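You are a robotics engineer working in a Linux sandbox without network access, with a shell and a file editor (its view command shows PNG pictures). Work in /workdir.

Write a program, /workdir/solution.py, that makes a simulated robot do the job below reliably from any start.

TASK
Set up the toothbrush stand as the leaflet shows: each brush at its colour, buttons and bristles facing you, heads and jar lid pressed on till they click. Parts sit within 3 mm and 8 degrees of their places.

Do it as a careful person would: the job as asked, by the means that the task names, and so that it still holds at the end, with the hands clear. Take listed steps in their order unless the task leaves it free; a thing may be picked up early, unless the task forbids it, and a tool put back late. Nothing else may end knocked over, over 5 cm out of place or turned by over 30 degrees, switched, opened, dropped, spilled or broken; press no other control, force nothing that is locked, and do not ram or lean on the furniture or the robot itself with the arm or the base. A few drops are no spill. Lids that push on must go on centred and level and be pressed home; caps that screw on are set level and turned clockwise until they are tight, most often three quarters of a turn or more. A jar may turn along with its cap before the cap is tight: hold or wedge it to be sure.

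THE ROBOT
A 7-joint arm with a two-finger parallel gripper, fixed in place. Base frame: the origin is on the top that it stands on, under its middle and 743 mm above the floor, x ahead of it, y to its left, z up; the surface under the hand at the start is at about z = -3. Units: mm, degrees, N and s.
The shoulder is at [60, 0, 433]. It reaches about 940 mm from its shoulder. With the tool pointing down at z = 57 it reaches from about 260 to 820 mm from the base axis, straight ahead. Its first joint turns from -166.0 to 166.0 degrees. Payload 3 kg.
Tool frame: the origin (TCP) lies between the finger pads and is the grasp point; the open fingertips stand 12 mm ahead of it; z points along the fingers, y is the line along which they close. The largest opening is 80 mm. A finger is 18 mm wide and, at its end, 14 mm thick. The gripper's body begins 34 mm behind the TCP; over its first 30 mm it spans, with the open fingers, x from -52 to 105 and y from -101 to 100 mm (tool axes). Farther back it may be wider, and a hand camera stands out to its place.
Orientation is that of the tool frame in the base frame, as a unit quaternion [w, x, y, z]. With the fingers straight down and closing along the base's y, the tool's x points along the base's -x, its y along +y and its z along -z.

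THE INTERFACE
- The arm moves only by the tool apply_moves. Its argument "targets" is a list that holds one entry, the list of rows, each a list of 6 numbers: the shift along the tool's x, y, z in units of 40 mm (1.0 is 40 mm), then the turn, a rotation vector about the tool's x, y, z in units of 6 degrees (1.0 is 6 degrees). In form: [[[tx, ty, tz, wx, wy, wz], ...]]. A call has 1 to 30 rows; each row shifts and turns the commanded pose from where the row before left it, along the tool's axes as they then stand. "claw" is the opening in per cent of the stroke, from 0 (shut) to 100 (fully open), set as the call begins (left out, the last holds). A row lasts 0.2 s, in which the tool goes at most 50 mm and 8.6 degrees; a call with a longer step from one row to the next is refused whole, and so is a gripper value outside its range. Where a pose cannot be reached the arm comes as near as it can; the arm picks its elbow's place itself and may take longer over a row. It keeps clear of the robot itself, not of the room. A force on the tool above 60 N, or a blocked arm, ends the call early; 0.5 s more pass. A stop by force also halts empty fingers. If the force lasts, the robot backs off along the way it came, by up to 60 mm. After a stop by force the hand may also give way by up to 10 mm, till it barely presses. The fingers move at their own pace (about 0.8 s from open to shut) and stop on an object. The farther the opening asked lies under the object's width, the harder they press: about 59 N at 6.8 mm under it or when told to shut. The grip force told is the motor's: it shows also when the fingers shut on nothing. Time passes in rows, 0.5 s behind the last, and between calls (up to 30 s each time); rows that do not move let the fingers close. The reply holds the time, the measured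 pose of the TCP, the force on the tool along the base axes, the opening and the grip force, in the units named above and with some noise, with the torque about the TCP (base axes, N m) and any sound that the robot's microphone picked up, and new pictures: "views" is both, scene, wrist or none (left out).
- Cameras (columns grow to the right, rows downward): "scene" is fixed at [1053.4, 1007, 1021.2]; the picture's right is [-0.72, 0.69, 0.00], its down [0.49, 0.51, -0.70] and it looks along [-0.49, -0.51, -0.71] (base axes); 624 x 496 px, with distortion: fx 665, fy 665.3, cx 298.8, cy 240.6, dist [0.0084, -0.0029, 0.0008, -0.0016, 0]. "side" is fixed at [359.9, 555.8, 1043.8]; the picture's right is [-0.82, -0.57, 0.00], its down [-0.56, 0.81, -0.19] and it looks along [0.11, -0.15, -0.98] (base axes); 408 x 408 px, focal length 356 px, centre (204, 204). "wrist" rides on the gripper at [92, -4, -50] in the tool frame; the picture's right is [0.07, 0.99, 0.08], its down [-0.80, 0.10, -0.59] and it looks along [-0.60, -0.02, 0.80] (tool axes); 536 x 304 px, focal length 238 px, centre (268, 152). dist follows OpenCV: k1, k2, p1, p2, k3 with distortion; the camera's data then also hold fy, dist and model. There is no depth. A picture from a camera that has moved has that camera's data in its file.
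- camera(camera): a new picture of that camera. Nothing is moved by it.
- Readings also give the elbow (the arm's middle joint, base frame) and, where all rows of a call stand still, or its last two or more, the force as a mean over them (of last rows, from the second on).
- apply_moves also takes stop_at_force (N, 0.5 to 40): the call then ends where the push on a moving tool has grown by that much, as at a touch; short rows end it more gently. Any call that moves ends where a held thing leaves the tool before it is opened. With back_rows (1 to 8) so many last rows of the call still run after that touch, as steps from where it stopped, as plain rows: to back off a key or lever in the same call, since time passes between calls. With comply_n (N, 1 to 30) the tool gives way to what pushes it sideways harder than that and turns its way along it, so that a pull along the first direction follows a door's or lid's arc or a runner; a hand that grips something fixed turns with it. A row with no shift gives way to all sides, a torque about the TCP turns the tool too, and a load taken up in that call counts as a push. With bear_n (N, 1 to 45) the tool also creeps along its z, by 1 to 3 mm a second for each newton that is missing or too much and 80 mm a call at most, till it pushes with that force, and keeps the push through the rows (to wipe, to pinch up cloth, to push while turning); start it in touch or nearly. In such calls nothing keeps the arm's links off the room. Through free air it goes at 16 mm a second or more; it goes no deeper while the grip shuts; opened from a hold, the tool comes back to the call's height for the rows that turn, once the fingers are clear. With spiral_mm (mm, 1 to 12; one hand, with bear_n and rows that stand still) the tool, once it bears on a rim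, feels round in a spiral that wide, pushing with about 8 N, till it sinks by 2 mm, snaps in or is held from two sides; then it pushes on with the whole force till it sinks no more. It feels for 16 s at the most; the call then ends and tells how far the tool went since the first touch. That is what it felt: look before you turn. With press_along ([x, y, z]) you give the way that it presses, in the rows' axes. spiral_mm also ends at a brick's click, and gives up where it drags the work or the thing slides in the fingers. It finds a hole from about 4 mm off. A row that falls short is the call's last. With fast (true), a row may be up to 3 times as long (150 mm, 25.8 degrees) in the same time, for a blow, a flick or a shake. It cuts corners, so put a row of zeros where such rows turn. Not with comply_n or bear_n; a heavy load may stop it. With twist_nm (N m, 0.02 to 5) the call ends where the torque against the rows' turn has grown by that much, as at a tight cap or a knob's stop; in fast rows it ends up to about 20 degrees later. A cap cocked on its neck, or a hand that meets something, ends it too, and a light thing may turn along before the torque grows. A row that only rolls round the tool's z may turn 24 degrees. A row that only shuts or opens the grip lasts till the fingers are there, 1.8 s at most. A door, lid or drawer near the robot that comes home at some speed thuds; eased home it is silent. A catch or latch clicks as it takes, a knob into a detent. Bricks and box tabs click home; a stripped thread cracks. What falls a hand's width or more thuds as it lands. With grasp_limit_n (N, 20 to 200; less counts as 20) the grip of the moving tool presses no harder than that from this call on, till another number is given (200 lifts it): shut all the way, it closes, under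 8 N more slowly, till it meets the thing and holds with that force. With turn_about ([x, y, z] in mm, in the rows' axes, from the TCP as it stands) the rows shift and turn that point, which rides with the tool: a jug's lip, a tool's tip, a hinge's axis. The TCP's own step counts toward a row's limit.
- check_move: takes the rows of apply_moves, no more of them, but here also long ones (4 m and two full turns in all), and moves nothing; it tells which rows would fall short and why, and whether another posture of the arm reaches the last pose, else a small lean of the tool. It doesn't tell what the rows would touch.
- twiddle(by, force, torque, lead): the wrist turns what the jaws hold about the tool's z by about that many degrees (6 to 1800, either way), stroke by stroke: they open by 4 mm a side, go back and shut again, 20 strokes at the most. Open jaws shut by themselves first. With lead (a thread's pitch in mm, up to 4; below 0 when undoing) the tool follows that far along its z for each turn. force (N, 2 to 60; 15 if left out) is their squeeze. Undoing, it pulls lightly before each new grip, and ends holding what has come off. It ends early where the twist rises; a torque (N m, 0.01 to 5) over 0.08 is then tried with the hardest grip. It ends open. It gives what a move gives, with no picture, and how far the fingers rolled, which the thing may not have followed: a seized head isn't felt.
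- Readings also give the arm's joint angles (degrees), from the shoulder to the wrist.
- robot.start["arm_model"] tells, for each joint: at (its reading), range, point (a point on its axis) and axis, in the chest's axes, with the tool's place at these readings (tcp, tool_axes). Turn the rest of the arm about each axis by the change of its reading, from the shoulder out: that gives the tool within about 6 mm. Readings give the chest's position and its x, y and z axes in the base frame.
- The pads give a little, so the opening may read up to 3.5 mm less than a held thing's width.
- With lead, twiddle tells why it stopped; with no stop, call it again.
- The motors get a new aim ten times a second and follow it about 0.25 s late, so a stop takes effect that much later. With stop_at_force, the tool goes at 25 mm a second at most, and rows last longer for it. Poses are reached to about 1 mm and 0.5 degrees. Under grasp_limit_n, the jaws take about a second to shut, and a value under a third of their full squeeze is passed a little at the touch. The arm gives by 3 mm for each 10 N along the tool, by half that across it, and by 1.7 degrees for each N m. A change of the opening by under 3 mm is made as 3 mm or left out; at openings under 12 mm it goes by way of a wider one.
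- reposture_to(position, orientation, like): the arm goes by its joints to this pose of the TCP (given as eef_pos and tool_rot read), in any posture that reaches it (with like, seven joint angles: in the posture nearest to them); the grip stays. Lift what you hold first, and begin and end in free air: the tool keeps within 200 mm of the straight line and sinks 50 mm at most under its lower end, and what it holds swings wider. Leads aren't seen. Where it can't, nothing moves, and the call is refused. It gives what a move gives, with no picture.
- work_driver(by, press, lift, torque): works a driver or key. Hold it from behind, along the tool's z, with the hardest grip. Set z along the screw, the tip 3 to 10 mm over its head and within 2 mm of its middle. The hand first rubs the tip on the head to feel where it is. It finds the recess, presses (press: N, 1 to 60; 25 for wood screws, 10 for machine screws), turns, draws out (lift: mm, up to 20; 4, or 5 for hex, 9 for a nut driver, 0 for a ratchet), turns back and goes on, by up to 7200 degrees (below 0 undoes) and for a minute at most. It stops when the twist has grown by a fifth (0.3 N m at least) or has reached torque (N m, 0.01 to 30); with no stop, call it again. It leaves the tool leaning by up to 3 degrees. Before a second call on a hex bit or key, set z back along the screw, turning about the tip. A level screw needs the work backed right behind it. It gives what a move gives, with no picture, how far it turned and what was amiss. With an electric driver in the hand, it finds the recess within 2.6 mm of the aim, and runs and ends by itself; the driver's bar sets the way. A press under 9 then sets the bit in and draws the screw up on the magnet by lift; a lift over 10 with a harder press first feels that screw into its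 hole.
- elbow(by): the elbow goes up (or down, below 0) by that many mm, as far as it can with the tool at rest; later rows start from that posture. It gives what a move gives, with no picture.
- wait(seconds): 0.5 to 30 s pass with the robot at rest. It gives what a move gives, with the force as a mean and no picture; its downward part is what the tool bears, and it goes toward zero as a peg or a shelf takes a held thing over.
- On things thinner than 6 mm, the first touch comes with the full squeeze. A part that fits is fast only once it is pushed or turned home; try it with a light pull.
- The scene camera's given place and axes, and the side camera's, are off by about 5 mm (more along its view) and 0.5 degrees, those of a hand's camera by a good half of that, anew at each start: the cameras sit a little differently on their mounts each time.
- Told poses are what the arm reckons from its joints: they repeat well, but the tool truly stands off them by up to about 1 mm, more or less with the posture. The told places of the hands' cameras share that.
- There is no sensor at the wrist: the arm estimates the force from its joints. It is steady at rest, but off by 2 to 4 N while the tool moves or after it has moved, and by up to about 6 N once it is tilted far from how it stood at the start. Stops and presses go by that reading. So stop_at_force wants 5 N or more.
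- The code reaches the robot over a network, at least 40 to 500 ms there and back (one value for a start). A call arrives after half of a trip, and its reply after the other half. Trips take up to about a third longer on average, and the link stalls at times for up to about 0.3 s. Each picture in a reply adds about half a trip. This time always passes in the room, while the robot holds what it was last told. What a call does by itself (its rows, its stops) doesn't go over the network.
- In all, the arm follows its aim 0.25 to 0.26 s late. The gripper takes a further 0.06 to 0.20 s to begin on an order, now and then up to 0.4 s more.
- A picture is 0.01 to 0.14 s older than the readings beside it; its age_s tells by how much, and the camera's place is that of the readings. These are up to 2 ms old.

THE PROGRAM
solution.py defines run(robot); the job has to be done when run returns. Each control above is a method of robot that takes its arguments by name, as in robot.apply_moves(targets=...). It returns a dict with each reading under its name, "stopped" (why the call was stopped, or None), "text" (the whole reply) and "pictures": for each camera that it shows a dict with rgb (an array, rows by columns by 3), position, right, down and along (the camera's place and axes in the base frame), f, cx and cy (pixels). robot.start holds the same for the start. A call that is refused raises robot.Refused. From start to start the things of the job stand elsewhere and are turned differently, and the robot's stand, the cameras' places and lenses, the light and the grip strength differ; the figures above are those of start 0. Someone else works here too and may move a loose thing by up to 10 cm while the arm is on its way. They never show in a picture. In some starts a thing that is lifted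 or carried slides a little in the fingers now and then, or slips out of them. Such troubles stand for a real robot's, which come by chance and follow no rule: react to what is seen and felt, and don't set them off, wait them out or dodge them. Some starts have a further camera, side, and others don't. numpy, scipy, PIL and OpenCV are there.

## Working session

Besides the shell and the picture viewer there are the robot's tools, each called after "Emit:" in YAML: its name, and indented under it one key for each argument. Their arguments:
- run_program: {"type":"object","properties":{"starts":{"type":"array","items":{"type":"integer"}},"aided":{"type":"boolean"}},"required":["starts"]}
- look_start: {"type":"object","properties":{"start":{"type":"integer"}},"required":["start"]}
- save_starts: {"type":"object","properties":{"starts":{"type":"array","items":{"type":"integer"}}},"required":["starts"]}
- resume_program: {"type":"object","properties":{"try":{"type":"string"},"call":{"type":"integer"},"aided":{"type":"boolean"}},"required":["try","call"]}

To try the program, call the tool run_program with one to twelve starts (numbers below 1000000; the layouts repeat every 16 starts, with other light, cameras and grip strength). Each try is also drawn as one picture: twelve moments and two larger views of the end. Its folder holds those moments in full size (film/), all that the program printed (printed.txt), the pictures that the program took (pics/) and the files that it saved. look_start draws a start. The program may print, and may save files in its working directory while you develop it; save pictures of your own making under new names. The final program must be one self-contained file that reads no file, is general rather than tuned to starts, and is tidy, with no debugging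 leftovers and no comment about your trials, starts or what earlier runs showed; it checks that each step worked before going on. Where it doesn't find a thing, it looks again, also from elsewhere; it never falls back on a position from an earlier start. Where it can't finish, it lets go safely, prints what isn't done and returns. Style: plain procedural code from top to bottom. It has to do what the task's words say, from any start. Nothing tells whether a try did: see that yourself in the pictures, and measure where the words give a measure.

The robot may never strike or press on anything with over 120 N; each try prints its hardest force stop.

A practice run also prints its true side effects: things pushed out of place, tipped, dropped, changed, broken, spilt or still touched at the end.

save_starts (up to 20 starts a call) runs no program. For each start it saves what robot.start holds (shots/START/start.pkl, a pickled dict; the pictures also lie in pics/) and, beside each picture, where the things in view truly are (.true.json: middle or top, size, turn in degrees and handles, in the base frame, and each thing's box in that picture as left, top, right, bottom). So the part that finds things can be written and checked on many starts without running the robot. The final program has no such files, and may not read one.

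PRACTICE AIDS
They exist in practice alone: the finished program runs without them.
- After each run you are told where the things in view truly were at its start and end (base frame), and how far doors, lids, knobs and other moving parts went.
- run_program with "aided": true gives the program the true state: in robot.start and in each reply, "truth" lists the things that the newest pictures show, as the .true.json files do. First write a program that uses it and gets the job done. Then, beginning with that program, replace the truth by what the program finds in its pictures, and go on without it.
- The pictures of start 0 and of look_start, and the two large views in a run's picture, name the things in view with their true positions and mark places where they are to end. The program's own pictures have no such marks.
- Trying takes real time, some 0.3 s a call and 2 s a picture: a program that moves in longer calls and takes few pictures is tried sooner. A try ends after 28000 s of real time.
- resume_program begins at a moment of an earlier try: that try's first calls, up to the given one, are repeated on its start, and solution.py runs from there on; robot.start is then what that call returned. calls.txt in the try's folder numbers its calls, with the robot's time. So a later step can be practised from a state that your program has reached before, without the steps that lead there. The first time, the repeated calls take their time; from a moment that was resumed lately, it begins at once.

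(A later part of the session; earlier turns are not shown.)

```bash
cd /workdir && cat dev/peek.py; cat mk.sh; cat src/20_arm.py
```

```text
def run(robot):
    print(robot.start["text"][:600])
    r=robot.apply_moves(targets=[[[0]*6]],views="both")
    for t in r.get("truth") or []:
        if "yellow" in t["name"]: print({k:t[k] for k in ("name","centre","yaw","tilt","foot_top_z") if k in t})
#!/bin/sh
cd /workdir; cat src/[1-9]*.py $1 $2 > solution.py; python -m py_compile solution.py && wc -l solution.py


# ---------------------------------------------------------------- reach and clearance

def arm_chain(job, angles):
    """For rows of joint angles: the tool's poses, and each joint's point and axis."""
    model = job["robot"].start["arm_model"]
    turn = np.tile(np.eye(3), (len(angles), 1, 1))
    shift = np.tile(np.array(job["robot"].start["chest position"], float), (len(angles), 1))
    points, axes = [], []
    for joint, (point, axis) in enumerate(zip(np.array(model["point"]), unit(np.array(model["axis"])))):
        points.append(turn @ point + shift)
        axes.append(turn @ axis)
        change = np.outer(angles[:, joint] - model["at"][joint], axis)
        turn = turn @ Rotation.from_rotvec(change, degrees=True).as_matrix()
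        shift = points[-1] - turn @ point
    tools = np.tile(np.eye(4), (len(angles), 1, 1))
    tools[:, :3, :3] = turn @ job["first_tool"][:3, :3]
    tools[:, :3, 3] = turn @ np.array(model["tcp"]) + shift
    return tools, np.stack(points, 1), np.stack(axes, 1)


def swing_and_side(tool):
    """A tool's orientation as its swing away from straight down, and the camera's bearing before it."""
    axis = np.cross((0, 0, -1), tool[:3, 2])
    swing = unit(axis) * np.arctan2(np.linalg.norm(axis), -tool[2, 2])
    return swing, bearing(Rotation.from_rotvec(-swing).apply(tool[:3, 0]))


def postures(job, tools):
    """Elbow-up joint angles for tool poses, and the degrees left to the nearest joint's end (-99: out of reach)."""
    tools = np.array(tools)
    low, high = np.array(job["robot"].start["arm_model"]["range"]).T
    angles = np.tile([0.0, 20, 0, 120, 0, 40, 0], (len(tools), 1))
    angles[:, 0] = bearing(tools[:, :3, 3] - 210 * tools[:, :3, 2] - job["shoulder"])
    middle = (low[6] + high[6]) / 2
    angles[:, 6] = middle + wrap(angles[:, 0] + 180 - [swing_and_side(t)[1] for t in tools] - middle)
    for step in range(24):
        now, points, axes = arm_chain(job, angles)
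        turn = Rotation.from_matrix(tools[:, :3, :3] @ now[:, :3, :3].transpose(0, 2, 1)).as_rotvec()
        miss = np.hstack([(tools[:, :3, 3] - now[:, :3, 3]) / 300, turn])
        effect = np.concatenate([np.cross(axes, now[:, None, :3, 3] - points) / 300, axes], 2)
        relax = -np.radians(angles) * (0, 0, 0.5, 0, 0.25, 0, 0) * (step < 18)
        wanted = miss - np.einsum("nj,njk->nk", relax, effect)
        gram = effect.transpose(0, 2, 1) @ effect + 0.002 * np.eye(6)
        change = np.degrees(relax + (effect @ np.linalg.solve(gram, wanted[..., None]))[..., 0])
        angles += change / np.maximum(1, np.abs(change).max(axis=1, keepdims=True) / 20)
        angles[:, 3] = np.maximum(angles[:, 3], STRAIGHTEST_ELBOW - 5)
    # Where the middle joint is folded or the last is at its end, the arm helps out a little by swinging its elbow.
    low[3], high[3] = STRAIGHTEST_ELBOW, high[3] + 5
    spare = np.minimum(angles - low, high - angles)
    spare[:, 6] = 7 + spare[:, 6] / 2
    return angles, np.where(np.linalg.norm(miss, axis=1) < 0.004, spare.min(axis=1), -99)


def obstacles(job, without=()):
    """Points on everything that stands in the room."""
    skipped = [thing["name"] for thing in without] + [job["held"]["name"] if job["held"] else None]
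    return np.vstack([carry(thing["pose"], thing["cloud"]) for name, thing in job["things"].items()
                      if thing["pose"] is not None and name not in skipped])


def room_round(shape, pose, cloud, enough=TRAVEL_ROOM):
    """The distance between a shape and the nearest point of a cloud, told up to `enough`."""
    local = (cloud - pose[:3, 3]) @ pose[:3, :3]
    least = enough
    for piece in shape:
        if not piece["hole"]:
            levels = piece["levels"]
            near = local[(local[:, 2] < levels[-1, 0] + least) & (local[:, 2] > levels[0, 0] - least)]
            half = (levels[:, 1:2] + levels[:, 2:]).max(axis=0) + max(least, 0)
            near = near[(np.abs(near[:, 0] - piece["at"][0]) < half[0])
                        & (np.abs(near[:, 1] - piece["at"][1]) < half[1])]
            least = distance_to([piece], near).min(initial=least)
    return least


def cells(points):
    """The rows and columns of points in the maps."""
    index = np.clip((points[..., :2] + MAP_REACH) / MAP_CELL + 0.5, 0, 2 * MAP_REACH / MAP_CELL).astype(int)
    return index[..., 1], index[..., 0]


def disc(radius):
    return cv2.getStructuringElement(cv2.MORPH_ELLIPSE, (2 * round(radius / MAP_CELL) + 1,) * 2)


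def above_floor(job, points):
    return points[..., 2] - job["floor"][cells(points)]


def skyline_of(job, cloud, room):
    """A map of the highest point within some room round each place."""
    skyline = job["floor"].copy()
    np.maximum.at(skyline, cells(cloud), cloud[:, 2])
    return cv2.dilate(skyline, disc(room))


def room_under_hand(job, tools):
    """How high the hand's body is over the floor and the leaflet. Coming from above, it cannot get under either."""
    leaflet, points = job["things"]["leaflet"], carry_all(tools, job["hand"]["cloud"][::3])
    return (points[..., 2] - skyline_of(job, carry(leaflet["pose"], leaflet["cloud"]), 12)[cells(points)]).min(axis=1)


def arm_room(job, angles, cloud):
    """The free room round the elbow, the forearm and the wrist's motor at its side, for rows of joint angles."""
    _, points, axes = arm_chain(job, angles)
    elbow, forearm, wrist = points[:, 3], points[:, 4] - 265 * axes[:, 4], points[:, 4]
    ends = elbow - 60 * axes[:, 3], elbow + 60 * axes[:, 3], wrist, wrist + 85 * axes[:, 5]
    spine = np.concatenate([np.linspace(forearm, end, 6, axis=1) for end in ends], axis=1)
    distance = KDTree(cloud).query(spine, distance_upper_bound=150)[0]
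    return np.minimum(distance, above_floor(job, spine)).min(axis=1) - ARM_RADIUS


# ---------------------------------------------------------------- moving

def note(job, reply):
    """Keeps the newest readings."""
    w, x, y, z = reply["tool_rot"]
    job["tool"] = frame(reply["eef_pos"])
    job["tool"][:3, :3] = Rotation.from_quat([x, y, z, w]).as_matrix()
    job["reply"] = reply
    job["gap"] = reply["finger_gap"]
    job["clicks"] += any(sound in reply["text"].partition("heard")[2] for sound in ("click", "snap"))
    if job["held"]:
        job["held"]["pose"] = job["tool"] @ job["grip"]
    return reply


def send(job, rows, **options):
    reply = note(job, job["robot"].apply_moves(targets=[np.array(rows, float).tolist()], **options))
    if job["held"] and (job["gap"] < job["least_gap"] or reply["grip_force"] < 0.6):
        part, job["held"] = job["held"], None
        part["pose"] = None
        part["last_place"] = job["busy_at"] = np.r_[job["tool"][:2, 3], job["table"] + 20]
        raise Trouble(f"the {part['name']} slipped out of the fingers")
    return reply


def stand_still(job, rows=1, **options):
    return send(job, np.zeros((rows, 6)), **options)


def is_at(job, pose):
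    miss = inverse(job["tool"]) @ pose
    return np.linalg.norm(miss[:3, 3]) < 4 and np.linalg.norm(turn_of(miss)) < 2.5


def follow(job, path, **options):
    """Moves the tool through poses, a row for each. Tells whether it went all the way."""
    steps = inverse(np.array([job["tool"], *path[:-1]])) @ path
    rows = [np.r_[step[:3, 3] / 40, turn_of(step) / 6] for step in steps]
    for first in range(0, len(rows), 30):
        if first and not is_at(job, path[first - 1]) or send(job, rows[first:first + 30], **options)["stopped"]:
            return False
    return True


def between(start, end, twist, places, shares, steady=False):
    """Tool poses at some places, each turned by its share of the way from one pose to another.

    When steady, the tool's lean turns along with its twist, so that a load stays upright.
    """
    (swing0, side), (swing1, _) = swing_and_side(start), swing_and_side(frame(yaw=-twist * steady) @ end)
    level = Rotation.from_euler("ZX", [(side + share * twist * (not steady), 180) for share in shares], degrees=True)
    about = Rotation.from_rotvec(np.outer(shares, (0, 0, twist * steady)), degrees=True)
    poses = np.tile(np.eye(4), (len(shares), 1, 1))
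    poses[:, :3, :3] = (about * Rotation.from_rotvec(swing0 + np.outer(shares, swing1 - swing0)) * level).as_matrix()
    poses[:, :3, 3] = places
    return poses


def rows_to_turn(start, end, twist, steady=False):
    swing = swing_and_side(frame(yaw=-twist * steady) @ end)[0] - swing_and_side(start)[0]
    return (abs(twist) + np.degrees(np.linalg.norm(swing))) / 8.3


def go_straight(job, goal, step=45.0, **options):
    """A straight move that begins and ends gently, in rows of at most `step`. Tells whether it went all the way."""
    start = job["tool"]
    shift, twist = (goal - start)[:3, 3], wrap(swing_and_side(goal)[1] - swing_and_side(start)[1])
    count = int(np.ceil(max(np.linalg.norm(shift) / step, rows_to_turn(start, goal, twist), 0.1)))
    shares = np.minimum((np.arange(count + 1) + 0.5) / count, 1)
    return follow(job, between(start, goal, twist, start[:3, 3] + np.outer(shares, shift), shares), **options)


def risk_of(job, path):
    """A path's length, counted more where a load is high or tilted, or would fall on loose parts or out of reach."""
    lengths = np.linalg.norm(np.diff(path[:, :3, 3], axis=0, prepend=job["tool"][None, :3, 3]), axis=1) + 3
    if not job["held"]:
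        return lengths.sum()
    load = carry_all(path @ job["grip"], job["held"]["middle"][None])[:, 0]
    risk = 1 + (load[:, 2] - job["table"]) / 50 + 6 * np.maximum(1 - job["inland"][cells(load)] / 120, 0)
    risk += (1 - (path @ job["grip"])[:, 2, 2]) * (200 if job["held"]["kind"] == "tube" else 10) * standing(job["held"])
    x, y, _ = carry(inverse(job["things"]["stand"]["pose"]), load).T
    risk += (np.abs(x) < 180) * np.interp(y, (-90, -30, PIN_Y, PIN_Y + 20), (0, 3, 4, 7))
    for part in job["parts"]:
        if not part["placed"] and part is not job["held"] and part["pose"] is not None:
            risk += part["high"][2] / 40 * np.exp(-((load - part["pose"][:3, 3])[:, :2] ** 2).sum(axis=1) / 70 ** 2)
    return lengths @ risk


def low_path(job, goal, twist, body, skylines, bows, timing, steady):
    """A path along a curve, just high enough for the `body` points, and slow near its ends."""
    start = job["tool"]
    t = (1 - np.cos(np.linspace(0, np.pi, 70))) / 2
    blend = np.column_stack([t, 3 * t * (1 - t) ** 2, 3 * t ** 2 * (1 - t)])
    places = start[:3, 3] + blend @ [(goal - start)[:3, 3], *bows]
    shares = np.interp(t, timing, (0, 1))
    points = carry_all(between(start, goal, twist, places, shares, steady).astype(np.float32), body)
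    swept = np.r_[0, np.linalg.norm(np.diff(points[:, ::40, :2], axis=0), axis=2).max(axis=1).cumsum()]
    zone = np.digitize(np.minimum(swept, swept[-1] - swept), (30, 90))
    lift = (skylines[(zone[:, None], *cells(points))] - points[..., 2]).max(axis=1) + TRAVEL_ROOM
    places[:, 2] += (lift - np.maximum(np.abs(swept[:, None] - swept) - 20, 0)).max(axis=1, initial=0)
    places, shares = np.vstack([start[:3, 3], places, goal[:3, 3]]), np.r_[0, shares, 1]
    rows = np.linalg.norm(np.diff(places, axis=0), axis=1) / np.r_[20, np.take((12, 25, 40), zone[1:]), 20]
    rows = np.r_[0, np.maximum(rows, np.diff(shares) * rows_to_turn(start, goal, twist, steady) + 1e-6).cumsum()]
    even = np.linspace(0, rows[-1], int(rows[-1]) + 2)[1:]
    places = np.column_stack([np.interp(even, rows, column) for column in places.T])
    return between(start, goal, twist, places, np.interp(even, rows, shares), steady)


def route(job, goal, gap):
    """A low, clear path to a pose that turns the way that the wrist allows."""
    start, cloud, dice = job["tool"], obstacles(job), np.random.default_rng(0)
    outward = [bearing(t[:3, 3] - 210 * t[:3, 2] - job["shoulder"]) for t in (start, goal)]
    roughly = wrap(outward[1] - outward[0]) - (postures(job, [goal])[0][0, 6] - job["reply"]["joint angles"][6])
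    twist = roughly + wrap(swing_and_side(goal)[1] - swing_and_side(start)[1] - roughly)
    skylines = np.array([skyline_of(job, cloud, room) for room in (5, 12, TRAVEL_ROOM)])
    body = [job["hand"]["cloud"]] + [surface_of(finger_shapes(opening), 9)[0] for opening in {job["gap"], gap}]
    body = np.vstack(body + [carry(job["grip"], job["held"]["cloud"][::5])] if job["held"] else body, dtype=np.float32)
    styles = list(product(((0, 1), (0, 0.5), (0.5, 1), (0.25, 0.75)), {False, bool(job["held"])}))
    for arch in (0, 60, 120, 200, 300):
        bows = dice.normal((0, 0, arch), (100, 100, 0), (9 if job["held"] else 2, len(styles), 2, 3))
        bows[0, ..., :2] = 0
        paths = [low_path(job, goal, twist, body, skylines, bow, *style)
                 for row in bows for bow, style in zip(row, styles)]
        for path in sorted(paths, key=lambda path: risk_of(job, path)):
            angles, spare = postures(job, [start, *path])
            room = arm_room(job, angles, cloud)
            if spare.min() > min(0, *spare[[0, -1]] - 2) and room.min() > min(-5, *room[[0, -1]] - 5):
                return path
    raise Trouble("there is no clear way for the arm")


def raise_elbow(job):
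    """Brings a swung-out elbow back on top; where that leaves the arm twisted and there is room, untwists it."""
    robot, reply = job["robot"], job["reply"]
    if abs(reply["joint angles"][2]) > 25:
        reply = note(job, robot.elbow(by=100))
    if abs(reply["joint angles"][2]) > 55 and not job["held"]:
        (wanted,), (spare,) = postures(job, [job["tool"]])
        way, cloud = np.linspace(reply["joint angles"], wanted, 25), obstacles(job)
        tools, hand = arm_chain(job, way)[0], finger_shapes(job["gap"]) + job["hand"]["shape"]
        if spare > 7 and tools[:, 2, 3].min() > job["table"] + 130 and arm_room(job, way, cloud).min() > 10 \
                and all(room_round(hand, tool, cloud) >= TRAVEL_ROOM for tool in tools):
            with suppress(robot.Refused):
                note(job, robot.reposture_to(position=reply["eef_pos"], orientation=reply["tool_rot"],
                                             like=wanted.tolist()))


def travel(job, goal, gap=None):
    """Goes to a pose round all that is known, setting the fingers' opening on the way. Tells whether it got there."""
    options = {} if gap is None else {"claw": gap / 0.8}
    raise_elbow(job)
    for _ in range(3):
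        follow(job, route(job, goal, gap or job["gap"]), **options)
        bumped = any(cause in (job["reply"]["stopped"] or "") for cause in ("force", "outside"))
        if bumped:
            break
        if is_at(job, goal):
            return True
    job["missed"].append(goal)
    if bumped:
        raise Trouble("the arm met something on its way")
    return False
```

```bash
cd /workdir && cat src/50_handling.py
```

```text
# ---------------------------------------------------------------- picking up

def read_tags(job, rail, view):
    """Notes which way round the rail is and which hole has which colour's tag. Tells whether they could be read."""
    patch = np.array(list(product(range(-9, 10, 3), (TAG_Y - 1.5, TAG_Y + 1.5), [RAIL_TOP])))
    for pose in ways_round(rail, rail["pose"], False):
        pixels = np.array([project(view, carry(pose, (patch + (x, 0, 0)) * job["size"])) for x in HOLES_X])
        match = np.array([pick_out(paint_map(job, view, colour), pixels).mean(axis=1) for colour in BRUSH_COLOURS])
        colours, holes = linear_sum_assignment(match, maximize=True)
        if np.sort(match[colours, holes])[1] > 0.4:
            rail["pose"], job["holes"] = pose, {colour: HOLES_X[hole] for colour, hole in zip(BRUSH_COLOURS, holes)}
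            return True
    return False


def confirm(job, part, views):
    """Measures a part again where it is believed to be."""
    trust, pose = measure_again(job, part, views)
    if trust < job["least_trust"]:
        raise Trouble(f"the {part['name']} is not where it was")
    part["pose"] = pose


def size_up(job, part):
    """Looks at a part and its neighbours till its place and its way round are known.

    Gives the last picture, and whether the way round was seen in it.
    """
    views, kind = [], part["kind"] if standing(part) else None
    for turn in (0, 26, -26, 0, 70, -70):
        middle = middle_of(part)
        side = yaw_of(part["pose"]) - 90 if kind in ("handle", "rail") else swing_and_side(job["tool"])[1]
        views.append(look_at(job, middle, side + turn, 38 if kind == "handle" else 13, 230))
        for other in job["parts"]:
            if other is part or not other["placed"] and np.linalg.norm(middle_of(other) - middle) < 170:
                if in_plain_sight(job, other, views[-1]):
                    confirm(job, other if other is part else dict(other), views[-1:])
        if kind == "handle":
            if fit_button(job, part, views[-1]):
                return views[-1], True
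            guess_button(job, part, views)
            if fit_button(job, part, views[-1]):
                return views[-1], True
        elif kind != "rail" or read_tags(job, part, views[-1]):
            return views[-1], True
    if kind == "rail":
        raise Trouble("the rail's colour tags could not be read")
    return views[-1], False


def opening_for(job, part, hold):
    """An opening that shares the free room evenly between the fingers' inner and outer sides."""
    least = width_in(part, hold) + LEAST_PLAY
    room = room_round(finger_shapes(least), part["pose"] @ hold, obstacles(job, [part]))
    return min(80.0, least + np.clip(room - LEAST_PLAY / 2, 0, 12 if standing(part) else 4))


def drawn_back(part, tool, height):
    """A tool pose drawn up between the fingers' planes, till it is so far above a part."""
    way = np.array([0, 0, 1]) - tool[2, 1] * tool[:3, 1]
    return shifted(tool, way / way[2] * (carry(part["pose"], part["cloud"])[:, 2].max() + height - tool[2, 3]))


def arrive(job, goal, gap=None):
    if not travel(job, goal, gap):
        raise Trouble("the arm fell short of its goal")


def shut_on(job, part, width):
    """Closes the fingers on a part; on the soft tube, in small steps till they just hold it."""
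    for opening in width + np.array([2.8, -0.4, -3.6, -6.6]) if part["kind"] == "tube" else [0]:
        stand_still(job, 3, claw=max(opening, 0) / 0.8, grasp_limit_n=GRIPS[part["kind"]][2])
        if stand_still(job)["grip_force"] > (1.5 if opening < width - 2 else 3):
            return max(width - 11, 2) < job["gap"] < width + 4
    return False


def pick_up(job, part, hold, view):
    """Grips a part and lifts it clear. At a fallen part, the fingers feel for what it lies on."""
    part["tried"].append(part["pose"] @ hold)
    arrive(job, drawn_back(part, part["pose"] @ hold, 30), opening_for(job, part, hold))
    close_view, before = snap(job), part["pose"]
    confirm(job, part, [close_view])
    confirm(job, part, [view, close_view])
    if part["kind"] == "tube" and standing(part):    # its turn showed best from above
        part["pose"] = part["pose"] @ frame(yaw=yaw_of(before) - yaw_of(part["pose"]))
    tool, (deeper, step) = part["pose"] @ hold, (0, 4) if standing(part) else (2, 2)
    go_straight(job, drawn_back(part, tool, 17))
    if not go_straight(job, raised(tool, -deeper), step, stop_at_force=7):
        if job["tool"][2, 3] > tool[2, 3] + 3 - deeper:
            part["tried"].append(tool)
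            raise Trouble(f"the fingers met something at the {part['name']}")
        go_straight(job, raised(job["tool"], 0.6))
    if not shut_on(job, part, width_in(part, hold)):
        raise Trouble(f"the fingers missed the {part['name']}")
    part["taken_from"] = part["pose"]
    job.update(held=part, grip=inverse(centred(part, inverse(part["pose"]) @ job["tool"])), least_gap=0.6 * job["gap"])
    job["squash"] = max(1 - (job["gap"] + 1.2) / width_in(part, hold), 0) if part["kind"] == "tube" else 0.0
    go_straight(job, raised(job["tool"], 30), 8)
    part["tried"] = []


def sweep(job, part, touch, goal):
    """Pushes or draws a part towards a pose with the fingertips."""
    tool = part["pose"] @ touch
    part["tried"].append(tool)
    arrive(job, raised(tool, 45), LEAST_PLAY / 2)
    if not go_straight(job, raised(tool, 5), 4, stop_at_force=6):
        raise Trouble(f"the fingers met something at the {part['name']}")
    go_straight(job, raised(tool, -3), 1.5, stop_at_force=6)
    go_straight(job, shifted(job["tool"], (goal - part["pose"])[:3, 3]), 4, stop_at_force=9)
    go_straight(job, raised(job["tool"], 45), 12)


# ---------------------------------------------------------------- putting in place

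# The offsets at which a part is tried while it does not go in. The second lands on the rim, and so finds its height.
FEELING_STEPS = [(0, 0), (4, 0), (0, 0)] + [carry(frame(yaw=angle), (radius, 0, 0))[:2]
                                            for radius, step in ((1.3, 60), (2.6, 45)) for angle in range(0, 360, step)]


def set_grip(job, pose):
    job["held"]["pose"], job["grip"] = pose, inverse(job["tool"]) @ pose


def slipped_poses(job, view, axes, swings):
    """Of the poses that the held part may have slid or swung into, the few that suit a picture's edges best."""
    part, dice = job["held"], np.random.default_rng(0)
    slides = [slide for slide in np.arange(-14 * swings, 32, 0.5)
              if not slide or width_in(part, inverse(raised(part["pose"], -slide)) @ job["tool"]) > job["gap"] - 1]
    steps = np.outer(np.repeat(slides, 1 + 80 * swings), np.eye(6)[2])
    steps += swings * dice.normal(size=steps.shape) * (4, 0, 0, 0, 14, 0) * dice.random(steps.shape)
    poses = axes @ [small_move(step) for step in steps] @ inverse(axes) @ part["pose"]
    chosen = []
    for n in np.argsort(-edge_match(job, part, poses, view))[:400]:
        if all(np.abs(steps[n] - steps[other]).max() > 1.5 for other in chosen):
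            chosen.append(n)
    return poses[chosen[:12]]


def measure_grip(job, view):
    """Measures how the part sits in the fingers; a slide or swing must show clearly. Gives the outline's support."""
    part, believed = job["held"], job["held"]["pose"]
    axes = tool_frame(job["tool"][:3, 3], bearing(job["tool"][:3, 1]) + 90)
    upset, fallen = tilt_of(part["taken_from"]) > (3, STANDING_TILT)
    swing, spin = 3 if upset or part["kind"] == "rail" else 0.5, 2 * (part["kind"] in ("rail", "head"))
    slack = np.array([1, 0.5, 1, 0.5, swing, spin])
    sideways, level, sliding = slack * [(0.05, 1, 0.05, 1, 0.05, 1), (1, 1, 0.05, 1, 1, 1), (0.05, 1, 1, 1, 0.2, 1)]
    starts = believed, best_fit(job, part, believed, [view], sideways, axes)[0]
    fits = [(fit_outline(job, part, start, [view], level, axes)[1], start) for start in starts]
    unmoved = starts[int(fits[1][0] > max(fits[0][0] + 0.05, FOUND))]
    set_grip(job, unmoved)
    for swings, freedom, doubt in ((False, sliding, 0.09), (True, slack, 0.25)):
        for start in slipped_poses(job, view, axes, swings):
            pose, support, _ = fit_outline(job, part, start, [view], freedom, axes, (3, 2, 1, 1))
            fits.append(((support - doubt - 0.2 * fallen) * (support > 0.6), pose))
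    start = most_trusted(fits)[1]
    start = start if np.linalg.norm((start - unmoved)[:3, 3]) > 1.8 else unmoved
    pose, support = best_fit(job, part, start, [view], level, axes)
    nearer = (pose - start)[:3, 3] @ axes[:3, 0]
    if part["kind"] not in ("rail", "head") and not upset and abs(nearer) < 4:    # one picture tells distance poorly
        pose = shifted(pose, -0.7 * nearer * axes[:3, 0])
    set_grip(job, pose if support > 0.55 else believed)
    return support


def measure_base(job, base, view):
    """Measures the thing that a part goes on."""
    turn = 0.5 * (base["kind"] in ("stand", "rail"))
    pose, support = best_fit(job, base, base["pose"], [view], (2, 2, 0.15, 0, 0, turn))
    if support < job["least_trust"] + 0.05:
        raise Trouble(f"the {base['name']} is not where it was")
    if base["kind"] == "stand":
        move_stand(job, pose)
    base["pose"] = pose


def settle(job, goal):
    """Goes gently to a pose and makes up what the joints' friction leaves. Tells whether nothing was touched."""
    for _ in range(3):
        if not go_straight(job, goal, 3, stop_at_force=6):
            return False
        if np.hypot(*(goal - job["tool"])[:2, 3]) < 0.4 and np.linalg.norm(turn_of(inverse(goal) @ job["tool"])) < 0.3:
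            break
    return True


def lower(job, goal, rim):
    """Lowers the held part towards a pose till it touches, past a rim of that height. Gives the height that is left."""
    part = job["held"]
    tool = goal @ inverse(job["grip"])
    go_straight(job, raised(tool, max(job["tool"][2, 3] - tool[2, 3], rim + 4)), 5)
    if settle(job, raised(tool, rim + 3)):
        go_straight(job, raised(tool, -1 if part["kind"] == "tube" else -14), 1.5, stop_at_force=6)
    return job["tool"][2, 3] - tool[2, 3]


def press(job, force):
    """Presses straight down, allowing for the arm giving twice as much along the tool as across it."""
    stand_still(job, 6, bear_n=force, press_along=unit(-job["tool"][2, :3] * (1, 1, 2)).tolist())


def press_till_click(job, clicks):
    """Presses ever harder till there are more than so many clicks, then eases off. Tells whether anything gave."""
    height = job["tool"][2, 3]
    for force in (14, 22, 30, 38, 45):
        if job["clicks"] == clicks:
            press(job, force)
    if job["clicks"] == clicks:
        go_straight(job, raised(job["tool"], -3), 0.5)
    press(job, 3)
    return job["clicks"] > clicks or job["tool"][2, 3] < height - 2


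def let_go(job):
    """Opens the fingers and draws them up over the part."""
    part, job["held"] = job["held"], None
    stand_still(job, 3, claw=max(opening_for(job, part, inverse(job["grip"])), min(job["gap"] + 8, 80)) / 0.8)
    go_straight(job, drawn_back(part, job["tool"], 30), 12)


def push_on_top(job, part, clicks):
    """Presses a part home with the shut fingertips."""
    side, lean = swing_and_side(job["tool"])[1], np.degrees(np.arcsin(job["tool"][2, 0]))
    tip = tool_frame(carry(part["pose"], (0, 0, part["high"][2])), side, lean) @ frame((np.clip(lean, -9, 9), 0, -12))
    go_straight(job, raised(tip, 20), 5)
    stand_still(job, 4, claw=0)
    go_straight(job, tip, 2, stop_at_force=6)
    press_till_click(job, clicks)
    go_straight(job, raised(tip, 20), 5)
    stand_still(job, 3, claw=60)


def put_down(job, goal):
    """Carries the held part to a pose on the table or a board and sets it down by feel."""
    arrive(job, raised(goal, 36) @ inverse(job["grip"]))
    measure_grip(job, snap(job))
    lower(job, goal, 11)
    let_go(job)


def take_aim(job, part):
    """Measures the held part and what it goes on in one picture. Gives the support of the part's outline."""
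    view = snap(job)
    support = measure_grip(job, view)
    measure_base(job, job["things"][part["base"]], view)
    return support


def lower_by_feel(job, part, turn, depth):
    """Lowers a part till it is felt to be in its seat, and presses it home. Tells whether it went in."""
    clicks, must_click = job["clicks"], part["kind"] in CLICKING
    for number, aside in enumerate(FEELING_STEPS):
        if number in (0, 2):
            take_aim(job, part)
        height = lower(job, shifted(seat_of(job, part) @ turn, (*aside, 0)), depth)
        if height < -9:    # it went past its seat without a touch
            go_straight(job, raised(job["tool"], depth + TRAVEL_ROOM - height), 5)
            break
        inside = height < depth - (2.5 if part["kind"] != "lid" else 1.2) and number != 1
        if inside and (not must_click or press_till_click(job, clicks) or height < 6):
            for force in (12, 3) if height > 2 and not must_click else ():
                press(job, force)
            return True
        if inside or height > depth + 1.5:    # it stands on the rim, so the grip's height was misjudged
            set_grip(job, raised(part["pose"], depth - height))
        go_straight(job, raised(job["tool"], 4 + depth * (number < 2)), 5)
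    return False


def lower_by_sight(job, part, turn, depth):
    """Lowers a part that is held too lightly for a touch to be felt. Tells whether a picture shows it in its seat."""
    for _ in range(3):
        support = take_aim(job, part)
        lower(job, seat_of(job, part) @ turn, depth)
        if measure_grip(job, snap(job)) > 0.6 * support and at_seat(job, part, part["pose"]):
            return True
        go_straight(job, raised(job["tool"], depth + TRAVEL_ROOM), 5)
    return False


def put_in(job, part, turn):
    """Carries the held part to its seat, lowers it in, presses it home where it has to click, and lets go."""
    depth, clicks, grip = GRIPS[part["kind"]][3] * job["size"], job["clicks"], job["grip"]
    for _ in range(2):
        arrive(job, raised(seat_of(job, part) @ turn, depth + TRAVEL_ROOM) @ inverse(grip))
        if (lower_by_sight if part["kind"] == "tube" else lower_by_feel)(job, part, turn, depth):
            break
        set_grip(job, job["tool"] @ grip)
    else:
        raise Trouble(f"the {part['name']} did not go in")
    part["pose"] = seat_of(job, part) @ turn
    let_go(job)
    if part["kind"] in CLICKING and job["clicks"] == clicks:
        push_on_top(job, part, clicks)
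        if job["clicks"] == clicks:
            raise Trouble(f"the {part['name']} did not click")


def check_fit(job, part):
    """Makes sure that a part is in its seat and faces the right way, by a picture or, if that is unclear, by more."""
    turns_freely = part["kind"] in ("handle", "tube")
    view, turn_seen = size_up(job, part) if turns_freely else (snap(job), False)
    turned = min(abs(wrap(yaw_of(part["pose"]) - yaw_of(seat_of(job, part)) - turn)) for turn in free_turns(part))
    trust, part["pose"] = measure_again(job, part, [view])
    if trust < FOUND:
        take_stock(job, middle_of(part))
    if not at_seat(job, part, part["pose"]):
        raise Trouble(f"the {part['name']} is off its seat")
    if turn_seen and turned > (4 if part["tries"] < 3 else 7):
        part["placed"] = False
        raise Trouble(f"the {part['name']} is turned by {turned:.0f} degrees")
```

```bash
cd /workdir && cat src/60_main.py; sed -n 330,360p runs/046_start139/calls.txt | cut -c1-260
```

```text
# ---------------------------------------------------------------- the job

def make_move(job):
    """Fits the next part, or moves something so that it can be fitted."""
    for part in job["parts"]:
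        if part["pose"] is None:
            part["tries"] += 2
            find_again(job, part)
    part, job["waiting"] = job["waiting"] or next_part(job), None
    job["least_trust"] = STILL_THERE * max(0.85 ** part["tries"], 0.5)    # a later try follows a look from three sides
    part["tries"] += 1
    job["busy_at"] = middle_of(part)
    view = size_up(job, part)[0]
    sort, mover, hold, goal = plan(job, part)
    job["busy_at"] = middle_of(mover)
    if sort == "sweep":
        sweep(job, part, hold, goal)
        take_stock(job, carry(goal, part["middle"]))
        return
    pick_up(job, mover, hold, view if mover is part else size_up(job, mover)[0])
    job["busy_at"], mover["placed"] = goal[:3, 3], False
    if sort == "fit":
        put_in(job, part, frame(yaw=yaw_of(goal) - yaw_of(seat_of(job, part))))
        part["placed"] = True
        check_fit(job, part)
    else:
        job["waiting"] = None if mover is part else part
        put_down(job, goal)
        take_stock(job, goal[:3, 3])


def back_off(job):
    """Puts a held part back where it was taken, sets down whatever else is in the fingers, and lifts the hand."""
    reply = stand_still(job, 3)
    if job["held"]:
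        go_straight(job, raised(job["tool"], 15), 5)
        put_down(job, job["held"]["taken_from"])
    elif reply["grip_force"] > 1 and job["gap"] > 2:
        go_straight(job, raised(job["tool"], job["table"] - job["tool"][2, 3]), 2, stop_at_force=6)
        stand_still(job, 3, claw=min(job["gap"] + 14, 80) / 0.8)
    go_straight(job, raised(job["tool"], max(job["table"] + CLEAR_HEIGHT - job["tool"][2, 3], 15)), 15)


def work(job):
    """Makes moves till a last look shows the job done. After a setback it looks at what happened and goes on."""
    troubles, upset = 0, False
    while troubles < MOST_TROUBLES and all(part["placed"] or part["tries"] < MOST_TRIES for part in job["parts"]):
        try:
            if upset:
                back_off(job)
                take_stock(job, job["busy_at"])
                upset = False
            job["busy_at"] = middle_of(job["things"]["stand"]) + (0, 0, 50)
            if left_of_step(job):
                make_move(job)
            else:
                take_stock(job, job["busy_at"])
                if not left_of_step(job):
                    return
        except (Trouble, job["robot"].Refused) as trouble:
            print("Setback:", trouble)
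            troubles, upset = troubles + 1, True


def run(robot):
    job = new_job(robot)
    try:
        survey(job)
        work(job)
        back_off(job)
    except (Trouble, robot.Refused) as trouble:
        print("Stopped:", trouble)
        job["held"] = None
        with suppress(robot.Refused):
            back_off(job)
    left = [part["name"] for part in job["parts"] or new_parts(job) if not part["placed"]]
    print("Not fitted: " + ", ".join(left) if left else "The stand is set up.")
330 816.7 s apply_moves
331 817.8 s apply_moves
332 819.2 s apply_moves
333 821.1 s apply_moves
334 822.9 s apply_moves
335 823.9 s apply_moves
336 825.8 s apply_moves
337 827.4 s elbow
338 831.4 s apply_moves
339 832.4 s apply_moves
340 834.0 s apply_moves
341 836.6 s apply_moves
342 839.3 s apply_moves
343 841.3 s apply_moves
344 843.3 s apply_moves
345 845.3 s apply_moves
346 847.4 s apply_moves
347 849.4 s apply_moves
348 851.5 s apply_moves
349 853.1 s apply_moves
350 854.1 s apply_moves
351 859.7 s apply_moves
352 860.7 s apply_moves
353 864.8 s apply_moves
354 865.8 s apply_moves
355 872.7 s apply_moves
356 873.7 s apply_moves
357 876.9 s apply_moves
358 878.1 s apply_moves
```

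```bash
cd /workdir && cat > solution.py <<'E'
def run(robot):
    print(robot.start["text"][:900])
E
```

```text
(no output)
```

Emit:
resume_program:
  try: "046_start139"
  call: 347

```text
start 139: the program ran to its end; ended at 850 s after 0 calls; force stops 0; side effects: brushes jar is still touched; brushes lid is still touched; picture: runs/047_start139/film.png
truly, at the start (base frame, mm): toothbrush stand middle [483.0, 176.0, 15.0], turned 146.0 degrees; white brush rail middle [371.0, 398.0, 14.0], turned 61.0 degrees; red toothbrush handle middle [805.0, 1.0, 73.0], turned 46.0 degrees; red toothbrush head middle [776.0, 107.0, 41.0], turned 134.0 degrees; yellow toothbrush handle middle [759.0, 31.0, 73.0], turned -57.0 degrees; yellow toothbrush head middle [729.0, 120.0, 41.0], turned 158.0 degrees; green toothbrush handle middle [714.0, 60.0, 73.0], turned 135.0 degrees; green toothbrush head middle [827.0, 49.0, 41.0], turned 133.0 degrees; blue toothbrush handle middle [669.0, 90.0, 73.0], turned 61.0 degrees; blue toothbrush head middle [701.0, 133.0, 41.0], turned 123.0 degrees; teal rinsing cup middle [206.0, 408.0, 41.0], turned -158.0 degrees; pink toothpaste tube middle [277.0, 376.0, 59.0], turned 169.0 degrees; orange sand timer middle [253.0, 504.0, 40.0], turned 138.0 degrees; white floss pick jar middle [289.0, 437.0, 26.0], turned 48.0 degrees; bamboo jar lid middle [316.0, 533.0, 14.0], turned -68.0 degrees; brush stand leaflet middle [366.0, 1.0, 129.0], turned 149.0 degrees
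truly, at the end (base frame, mm): toothbrush stand middle [484.0, 178.0, 15.0], turned 146.0 degrees; white brush rail middle [464.0, 150.0, 21.0], turned 146.0 degrees; red toothbrush handle middle [533.0, 100.0, 80.0], turned 144.0 degrees; red toothbrush head middle [534.0, 102.0, 166.0], turned 146.0 degrees; yellow toothbrush handle middle [486.0, 131.0, 80.0], turned 147.0 degrees; yellow toothbrush head middle [488.0, 133.0, 166.0], turned 145.0 degrees; green toothbrush handle middle [440.0, 163.0, 80.0], turned 146.0 degrees; green toothbrush head middle [441.0, 165.0, 166.0], turned 146.0 degrees; blue toothbrush handle middle [394.0, 195.0, 80.0], turned 145.0 degrees; blue toothbrush head middle [395.0, 197.0, 166.0], turned 146.0 degrees; teal rinsing cup middle [574.0, 154.0, 48.0], turned 48.0 degrees; pink toothpaste tube middle [521.0, 190.0, 66.0], turned 143.0 degrees; orange sand timer middle [477.0, 219.0, 47.0], turned 179.0 degrees; white floss pick jar middle [427.0, 252.0, 33.0], turned 124.0 degrees; bamboo jar lid middle [427.0, 253.0, 56.0], turned -90.0 degrees; rinsing things board middle [299.0, 427.0, 1.0], turned 148.0 degrees
clock: 849.4
eef_pos: [427.6, 252.4, 67.0]
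tool_rot: [0.106, 0.775, 0.609, -0.135]
ft_force: [-0.4, 0.5, 1.9]
mean force: [-0.13, 0.03, 6.93]
torque: [0.25, -0.17, -0.02]
finger_gap: 39.2
grip_force: 60.7
joint angles: [37.1, 35.3, -0.7, 130.9, -23.7, 31.5, -197.6]
elbow: [259.9, 150.0, 643.0]
joints allow a turn about the tool's z of: [360.0, -30.0]
chest position: [0.1, -0.0, 432.8]
chest axes: [[1.0, 0.0, 0.0], [0.0, 1.0, 0.0], [0.0, 0.0, 1.0]]
heard: pop
```

Emit:
resume_program:
  try: "046_start139"
  call: 346

```text
start 139: the program ran to its end; ended at 848 s after 0 calls; force stops 0; side effects: brushes jar is still touched; brushes lid is still touched; picture: runs/048_start139/film.png
truly, at the start (base frame, mm): toothbrush stand middle [483.0, 176.0, 15.0], turned 146.0 degrees; white brush rail middle [371.0, 398.0, 14.0], turned 61.0 degrees; red toothbrush handle middle [805.0, 1.0, 73.0], turned 46.0 degrees; red toothbrush head middle [776.0, 107.0, 41.0], turned 134.0 degrees; yellow toothbrush handle middle [759.0, 31.0, 73.0], turned -57.0 degrees; yellow toothbrush head middle [729.0, 120.0, 41.0], turned 158.0 degrees; green toothbrush handle middle [714.0, 60.0, 73.0], turned 135.0 degrees; green toothbrush head middle [827.0, 49.0, 41.0], turned 133.0 degrees; blue toothbrush handle middle [669.0, 90.0, 73.0], turned 61.0 degrees; blue toothbrush head middle [701.0, 133.0, 41.0], turned 123.0 degrees; teal rinsing cup middle [206.0, 408.0, 41.0], turned -158.0 degrees; pink toothpaste tube middle [277.0, 376.0, 59.0], turned 169.0 degrees; orange sand timer middle [253.0, 504.0, 40.0], turned 138.0 degrees; white floss pick jar middle [289.0, 437.0, 26.0], turned 48.0 degrees; bamboo jar lid middle [316.0, 533.0, 14.0], turned -68.0 degrees; brush stand leaflet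 middle [366.0, 1.0, 129.0], turned 149.0 degrees
truly, at the end (base frame, mm): toothbrush stand middle [484.0, 178.0, 15.0], turned 146.0 degrees; white brush rail middle [464.0, 150.0, 21.0], turned 146.0 degrees; red toothbrush handle middle [533.0, 101.0, 80.0], turned 144.0 degrees; red toothbrush head middle [534.0, 102.0, 166.0], turned 146.0 degrees; yellow toothbrush handle middle [486.0, 131.0, 80.0], turned 147.0 degrees; yellow toothbrush head middle [488.0, 133.0, 166.0], turned 145.0 degrees; green toothbrush handle middle [440.0, 163.0, 80.0], turned 146.0 degrees; green toothbrush head middle [441.0, 165.0, 166.0], turned 146.0 degrees; blue toothbrush handle middle [394.0, 195.0, 80.0], turned 145.0 degrees; blue toothbrush head middle [395.0, 197.0, 165.0], turned 146.0 degrees; teal rinsing cup middle [574.0, 154.0, 48.0], turned 48.0 degrees; pink toothpaste tube middle [521.0, 190.0, 66.0], turned 143.0 degrees; orange sand timer middle [477.0, 219.0, 47.0], turned 179.0 degrees; white floss pick jar middle [428.0, 253.0, 33.0], turned 123.0 degrees; bamboo jar lid middle [428.0, 254.0, 55.0], turned -90.0 degrees; rinsing things board middle [299.0, 427.0, 1.0], turned 148.0 degrees
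clock: 847.4
eef_pos: [428.9, 253.2, 66.4]
tool_rot: [0.102, 0.774, 0.61, -0.136]
ft_force: [-6.3, -3.6, 39.0]
mean force: [-6.24, -3.95, 38.5]
torque: [0.25, 0.07, 0.11]
finger_gap: 39.2
grip_force: 60.5
joint angles: [36.6, 35.5, -0.4, 130.6, -23.1, 31.4, -198.6]
elbow: [261.9, 149.0, 642.0]
joints allow a turn about the tool's z of: [360.0, -30.0]
chest position: [-0.1, -0.1, 432.8]
chest axes: [[1.0, 0.0, 0.0006], [0.0, 1.0, 0.0004], [-0.0006, -0.0004, 1.0]]
heard: snap
```

Emit:
resume_program:
  try: "046_start139"
  call: 345

```text
start 139: the program ran to its end; ended at 846 s after 0 calls; force stops 0; side effects: brushes jar is still touched; brushes lid is still touched; picture: runs/049_start139/film.png
truly, at the start (base frame, mm): toothbrush stand middle [483.0, 176.0, 15.0], turned 146.0 degrees; white brush rail middle [371.0, 398.0, 14.0], turned 61.0 degrees; red toothbrush handle middle [805.0, 1.0, 73.0], turned 46.0 degrees; red toothbrush head middle [776.0, 107.0, 41.0], turned 134.0 degrees; yellow toothbrush handle middle [759.0, 31.0, 73.0], turned -57.0 degrees; yellow toothbrush head middle [729.0, 120.0, 41.0], turned 158.0 degrees; green toothbrush handle middle [714.0, 60.0, 73.0], turned 135.0 degrees; green toothbrush head middle [827.0, 49.0, 41.0], turned 133.0 degrees; blue toothbrush handle middle [669.0, 90.0, 73.0], turned 61.0 degrees; blue toothbrush head middle [701.0, 133.0, 41.0], turned 123.0 degrees; teal rinsing cup middle [206.0, 408.0, 41.0], turned -158.0 degrees; pink toothpaste tube middle [277.0, 376.0, 59.0], turned 169.0 degrees; orange sand timer middle [253.0, 504.0, 40.0], turned 138.0 degrees; white floss pick jar middle [289.0, 437.0, 26.0], turned 48.0 degrees; bamboo jar lid middle [316.0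, 533.0, 14.0], turned -68.0 degrees; brush stand leaflet middle [366.0, 1.0, 129.0], turned 149.0 degrees
truly, at the end (base frame, mm): toothbrush stand middle [484.0, 178.0, 15.0], turned 146.0 degrees; white brush rail middle [464.0, 150.0, 21.0], turned 146.0 degrees; red toothbrush handle middle [533.0, 100.0, 80.0], turned 144.0 degrees; red toothbrush head middle [534.0, 102.0, 166.0], turned 146.0 degrees; yellow toothbrush handle middle [486.0, 131.0, 80.0], turned 147.0 degrees; yellow toothbrush head middle [488.0, 133.0, 166.0], turned 145.0 degrees; green toothbrush handle middle [440.0, 163.0, 80.0], turned 146.0 degrees; green toothbrush head middle [441.0, 165.0, 166.0], turned 146.0 degrees; blue toothbrush handle middle [394.0, 195.0, 80.0], turned 145.0 degrees; blue toothbrush head middle [395.0, 197.0, 165.0], turned 146.0 degrees; teal rinsing cup middle [574.0, 154.0, 48.0], turned 48.0 degrees; pink toothpaste tube middle [521.0, 190.0, 66.0], turned 143.0 degrees; orange sand timer middle [477.0, 219.0, 47.0], turned 179.0 degrees; white floss pick jar middle [428.0, 253.0, 33.0], turned 123.0 degrees; bamboo jar lid middle [428.0, 253.0, 55.0], turned -90.0 degrees; rinsing things board middle [299.0, 427.0, 1.0], turned 148.0 degrees
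clock: 845.3
eef_pos: [428.7, 253.0, 66.8]
tool_rot: [0.104, 0.774, 0.61, -0.135]
ft_force: [-6.6, -3.2, 30.7]
mean force: [-6.73, -3.28, 30.31]
torque: [0.25, -0.05, 0.04]
finger_gap: 39.2
grip_force: 60.6
joint angles: [37.0, 35.4, -0.7, 130.7, -23.3, 31.4, -198.2]
elbow: [260.9, 150.0, 643.0]
joints allow a turn about the tool's z of: [360.0, -30.0]
chest position: [-0.1, -0.1, 432.8]
chest axes: [[1.0, 0.0, 0.0005], [0.0, 1.0, 0.0003], [-0.0005, -0.0003, 1.0]]
```

```bash
cd /workdir && grep -l "pop" runs/*/log.txt 2>/dev/null | head -40; grep -h -o "heard[^|]*" runs/0[2-4]*/log.txt | cut -c1-60 | sort | uniq -c | sort -rn | head -20; cat dev/hook.py
```

```text
    142 heard: snap
      4 heard: thud


# ================= dev hook
import pickle as _pk, time as _tm, traceback as _tb, copy as _cp
np.set_printoptions(precision=2,suppress=True,linewidth=220)
_L=[]; _V=[]; _T={}; _J=[None]; _N=[0]; _D=[0]; _S=[]; _TX=[]
_TN={'rail':'white brush rail','cup':'teal rinsing cup','tube':'pink toothpaste tube','timer':'orange sand timer','jar':'white floss pick jar','lid':'bamboo jar lid','stand':'toothbrush stand'}
for _c in BRUSH_COLOURS:
    for _k in ('handle','head'): _TN[f'{_c} {_k}']=f'{_c} toothbrush {_k}'
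def _f(a):
    if isinstance(a,dict): return a.get('name') or ('v%s'%a.get('n') if 'rgb' in a else 'job')
    if isinstance(a,np.ndarray) and a.shape==(4,4):
        if a[2,2]<-0.3: sw,sd=swing_and_side(a); return 'T[%.1f %.1f %.1f s%.1f l%.1f]'%(*a[:3,3],sd,np.degrees(np.linalg.norm(sw)))
        return 'P[%.1f %.1f %.1f y%.1f t%.1f]'%(*a[:3,3],yaw_of(a),tilt_of(a))
    if isinstance(a,(list,tuple)): return '('+' '.join(_f(x) for x in a[:7])+')'
    if isinstance(a,(float,np.floating)): return '%.2f'%a
    return str(a)[:60]
def _log(s): _L.append('%4d %s%s'%(_N[0],'  '*_D[0],s))
def _tr(n):
    t=_T.get(_TN.get(n)); return '' if not t else ' TRUE[%g %g %g y%g t%g]'%(*t['centre'][:2],t['foot_top_z'][0],t['yaw'],t.get('tilt',0))
def _state(job):
    s={k:_cp.deepcopy(v) for k,v in job.items() if k not in ('robot','things','hand','held','reply','parts','views','floor','inland','spots')}
    s.update({k:job[k] for k in ('floor','inland','spots') if k in job}); s['reply']={k:v for k,v in job['reply'].items() if k not in('pictures','truth')}; _J[0]=job
    s['held']=job['held'] and job['held']['name']
    s['things']={n:{k:_cp.deepcopy(v) for k,v in t.items() if k not in (('cloud','samples','views') if n=='leaflet' else ('cloud','samples','shape','low','high','middle','views'))} for n,t in job['things'].items()}
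    return s
def _wrap(name,quiet=False):
    fn=globals().get(name)
    if fn is None: return
    def w(*a,**k):
        _log(name+' '+' '.join(_f(x) for x in a[1:])+(' '+_f(a[1]['pose']) if len(a)>1 and isinstance(a[1],dict) and 'name' in a[1] else '')); at=len(_L); _D[0]+=1; t=_tm.process_time()
        if name in('pick_up','put_in','make_move','plan','take_stock','put_down'): _S.append((name,_f(a[1]) if len(a)>1 else '',_N[0],_state(a[0])))
        try: r=fn(*a,**k)
        except Exception as e: _log('!! '+repr(e)); raise
        finally: _D[0]-=1
        tail=' -> '+_f(r)+(' '+_f(a[1]['pose'])+_tr(a[1]['name']) if len(a)>1 and isinstance(a[1],dict) and 'name' in a[1] and not quiet else '')+(' %.0fs'%(_tm.process_time()-t) if _tm.process_time()-t>2 else '')
        if at==len(_L): _L[-1]+=tail
        else: _log('/'+name+tail)
        return r
    globals()[name]=w
class _R:
    def __init__(s,r): s._r=r; s.start=r.start; s.Refused=r.Refused
    def __getattr__(s,n):
        def call(**k):
            r=getattr(s._r,n)(**k); _N[0]+=1
            for t in r.get('truth') or []: _T[t['name']]=t
            snd=[l for l in r['text'].split('\n') if any(x in l for x in ('sound','click','snap','thud','heard','spiral','felt','sank'))]
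            _log('. %s n%d %s p%s F%s gap%.1f g%.0f %s %s'%(n[:5],len(k.get('targets',[[]])[0]),' '.join(f'{a}={_f(b)}' for a,b in k.items() if a!='targets'),np.array(r['eef_pos']),np.array(r['ft_force']),r['finger_gap'],r['grip_force'],(r['stopped'] or '')[:46],' '.join(snd))+(' q%s'%np.round(r['joint angles']).astype(int) if 'views' in k else ''))
            if r['stopped'] and 'as much as' not in r['stopped']: _TX.append(r['text'])
            return r
        return call
_snap=snap
def snap(job,*a,**k):
    v=_snap(job,*a,**k); v['n']=len(_V); _V.append((v,_state(job),dict(_T),_N[0])); _L[-1]+=' =v%d'%v['n']; return v
for _n in 'survey_stand survey next_part find_again plan size_up pick_up put_in fit_button put_down sweep sweep_move take_stock check_fit push_on_top aside_move back_off measure_grip lower lower_by_sight'.split(): _wrap(_n)
_best_fit=best_fit
def best_fit(job,thing,pose,views,*a,**k):
    r=_best_fit(job,thing,pose,views,*a,**k)
    if len(views)<3: _log('fit %s %s %s -> %s %.2f%s'%(thing['name'],_f(views),_f(pose),_f(r[0]),r[1],_tr(thing['name'])))
    return r
_search=search
def search(job,part,views,*a,**k):
    r=_search(job,part,views,*a,**k); _log('search %s %d views %s -> %s%s'%(part['name'],len(views),_f(a[1:]),_f(r),_tr(part['name']))); return r
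_measure_again=measure_again
def measure_again(job,part,views):
    r=_measure_again(job,part,views)
    if len(views)>2 or r[0]<.6: _log('again %s %s -> %s%s'%(part['name'],_f(views),_f(r),_tr(part['name'])))
    return r
def _judge():
    job=_J[0]; t=_T.get(_TN['stand'])
    if not t or not job or not job['holes']: return
    def tp(n): t=_T[_TN[n]]; return frame((*t['centre'][:2],t['foot_top_z'][0]),t['yaw'])
    for n in _TN: job['things'][n]['pose']=tp(n)
    bad=[]; w=np.zeros(4)
    for p in job['parts']:
        m=inverse(seat_of(job,p))@p['pose']
        e=np.array([np.hypot(m[0,3],m[1,3]+2.2*(p['kind']=='head')),abs(m[2,3]),min(abs(wrap(yaw_of(m)-x)) for x in free_turns(p))*(len(free_turns(p))<3),_T[_TN[p['name']]].get('tilt',0)]); w=np.maximum(w,e)
        if (e>(2.5,1.6,5,3)).any(): bad.append('%s %s'%(p['name'],e.round(1)))
    print('WORST xy,z,yaw,tilt',w.round(1),*bad)
_run=run
def run(robot):
    for t in robot.start.get('truth') or []: _T[t['name']]=t
    try: _run(_R(robot))
    except Exception: print(_tb.format_exc()[-200:]); _log(_tb.format_exc())
    open('texts.txt','w').write('\n\n'.join(_TX))
    open('log.txt','w').write('\n'.join(_L)+'\n')
    _pk.dump(dict(start=robot.start,states=_S,views=[({k:v[k] for k in ('rgb','told','on_hand','pose','tool','gap','focal','centre','n')},s,t,n) for v,s,t,n in _V]),open('rec.pkl','wb'))
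    _judge()
    print('calls',_N[0],'pics',len(_V),'cpu',round(_tm.process_time()))
```

```bash
cd /workdir; grep -n "GRIPS" -A12 src/10_shapes.py | head -40; grep -n "clicks" src/*.py dev/*.py | grep -v resume | cut -c1-160
```

```text
src/20_arm.py:124:    job["clicks"] += any(sound in reply["text"].partition("heard")[2] for sound in ("click", "snap"))
src/40_survey.py:6:    job = {"robot": robot, "clicks": 0, "held": None, "waiting": None, "grip": None, "table": 0.0, "size": 1.0,
src/50_handling.py:205:def press_till_click(job, clicks):
src/50_handling.py:206:    """Presses ever harder till there are more than so many clicks, then eases off. Tells whether anything gave."""
src/50_handling.py:209:        if job["clicks"] == clicks:
src/50_handling.py:211:    if job["clicks"] == clicks:
src/50_handling.py:214:    return job["clicks"] > clicks or job["tool"][2, 3] < height - 2
src/50_handling.py:224:def push_on_top(job, part, clicks):
src/50_handling.py:231:    press_till_click(job, clicks)
src/50_handling.py:254:    clicks, must_click = job["clicks"], part["kind"] in CLICKING
src/50_handling.py:263:        if inside and (not must_click or press_till_click(job, clicks) or height < 6):
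src/50_handling.py:286:    depth, clicks, grip = GRIPS[part["kind"]][3] * job["size"], job["clicks"], job["grip"]
src/50_handling.py:296:    if part["kind"] in CLICKING and job["clicks"] == clicks:
src/50_handling.py:297:        push_on_top(job, part, clicks)
src/50_handling.py:298:        if job["clicks"] == clicks:
```

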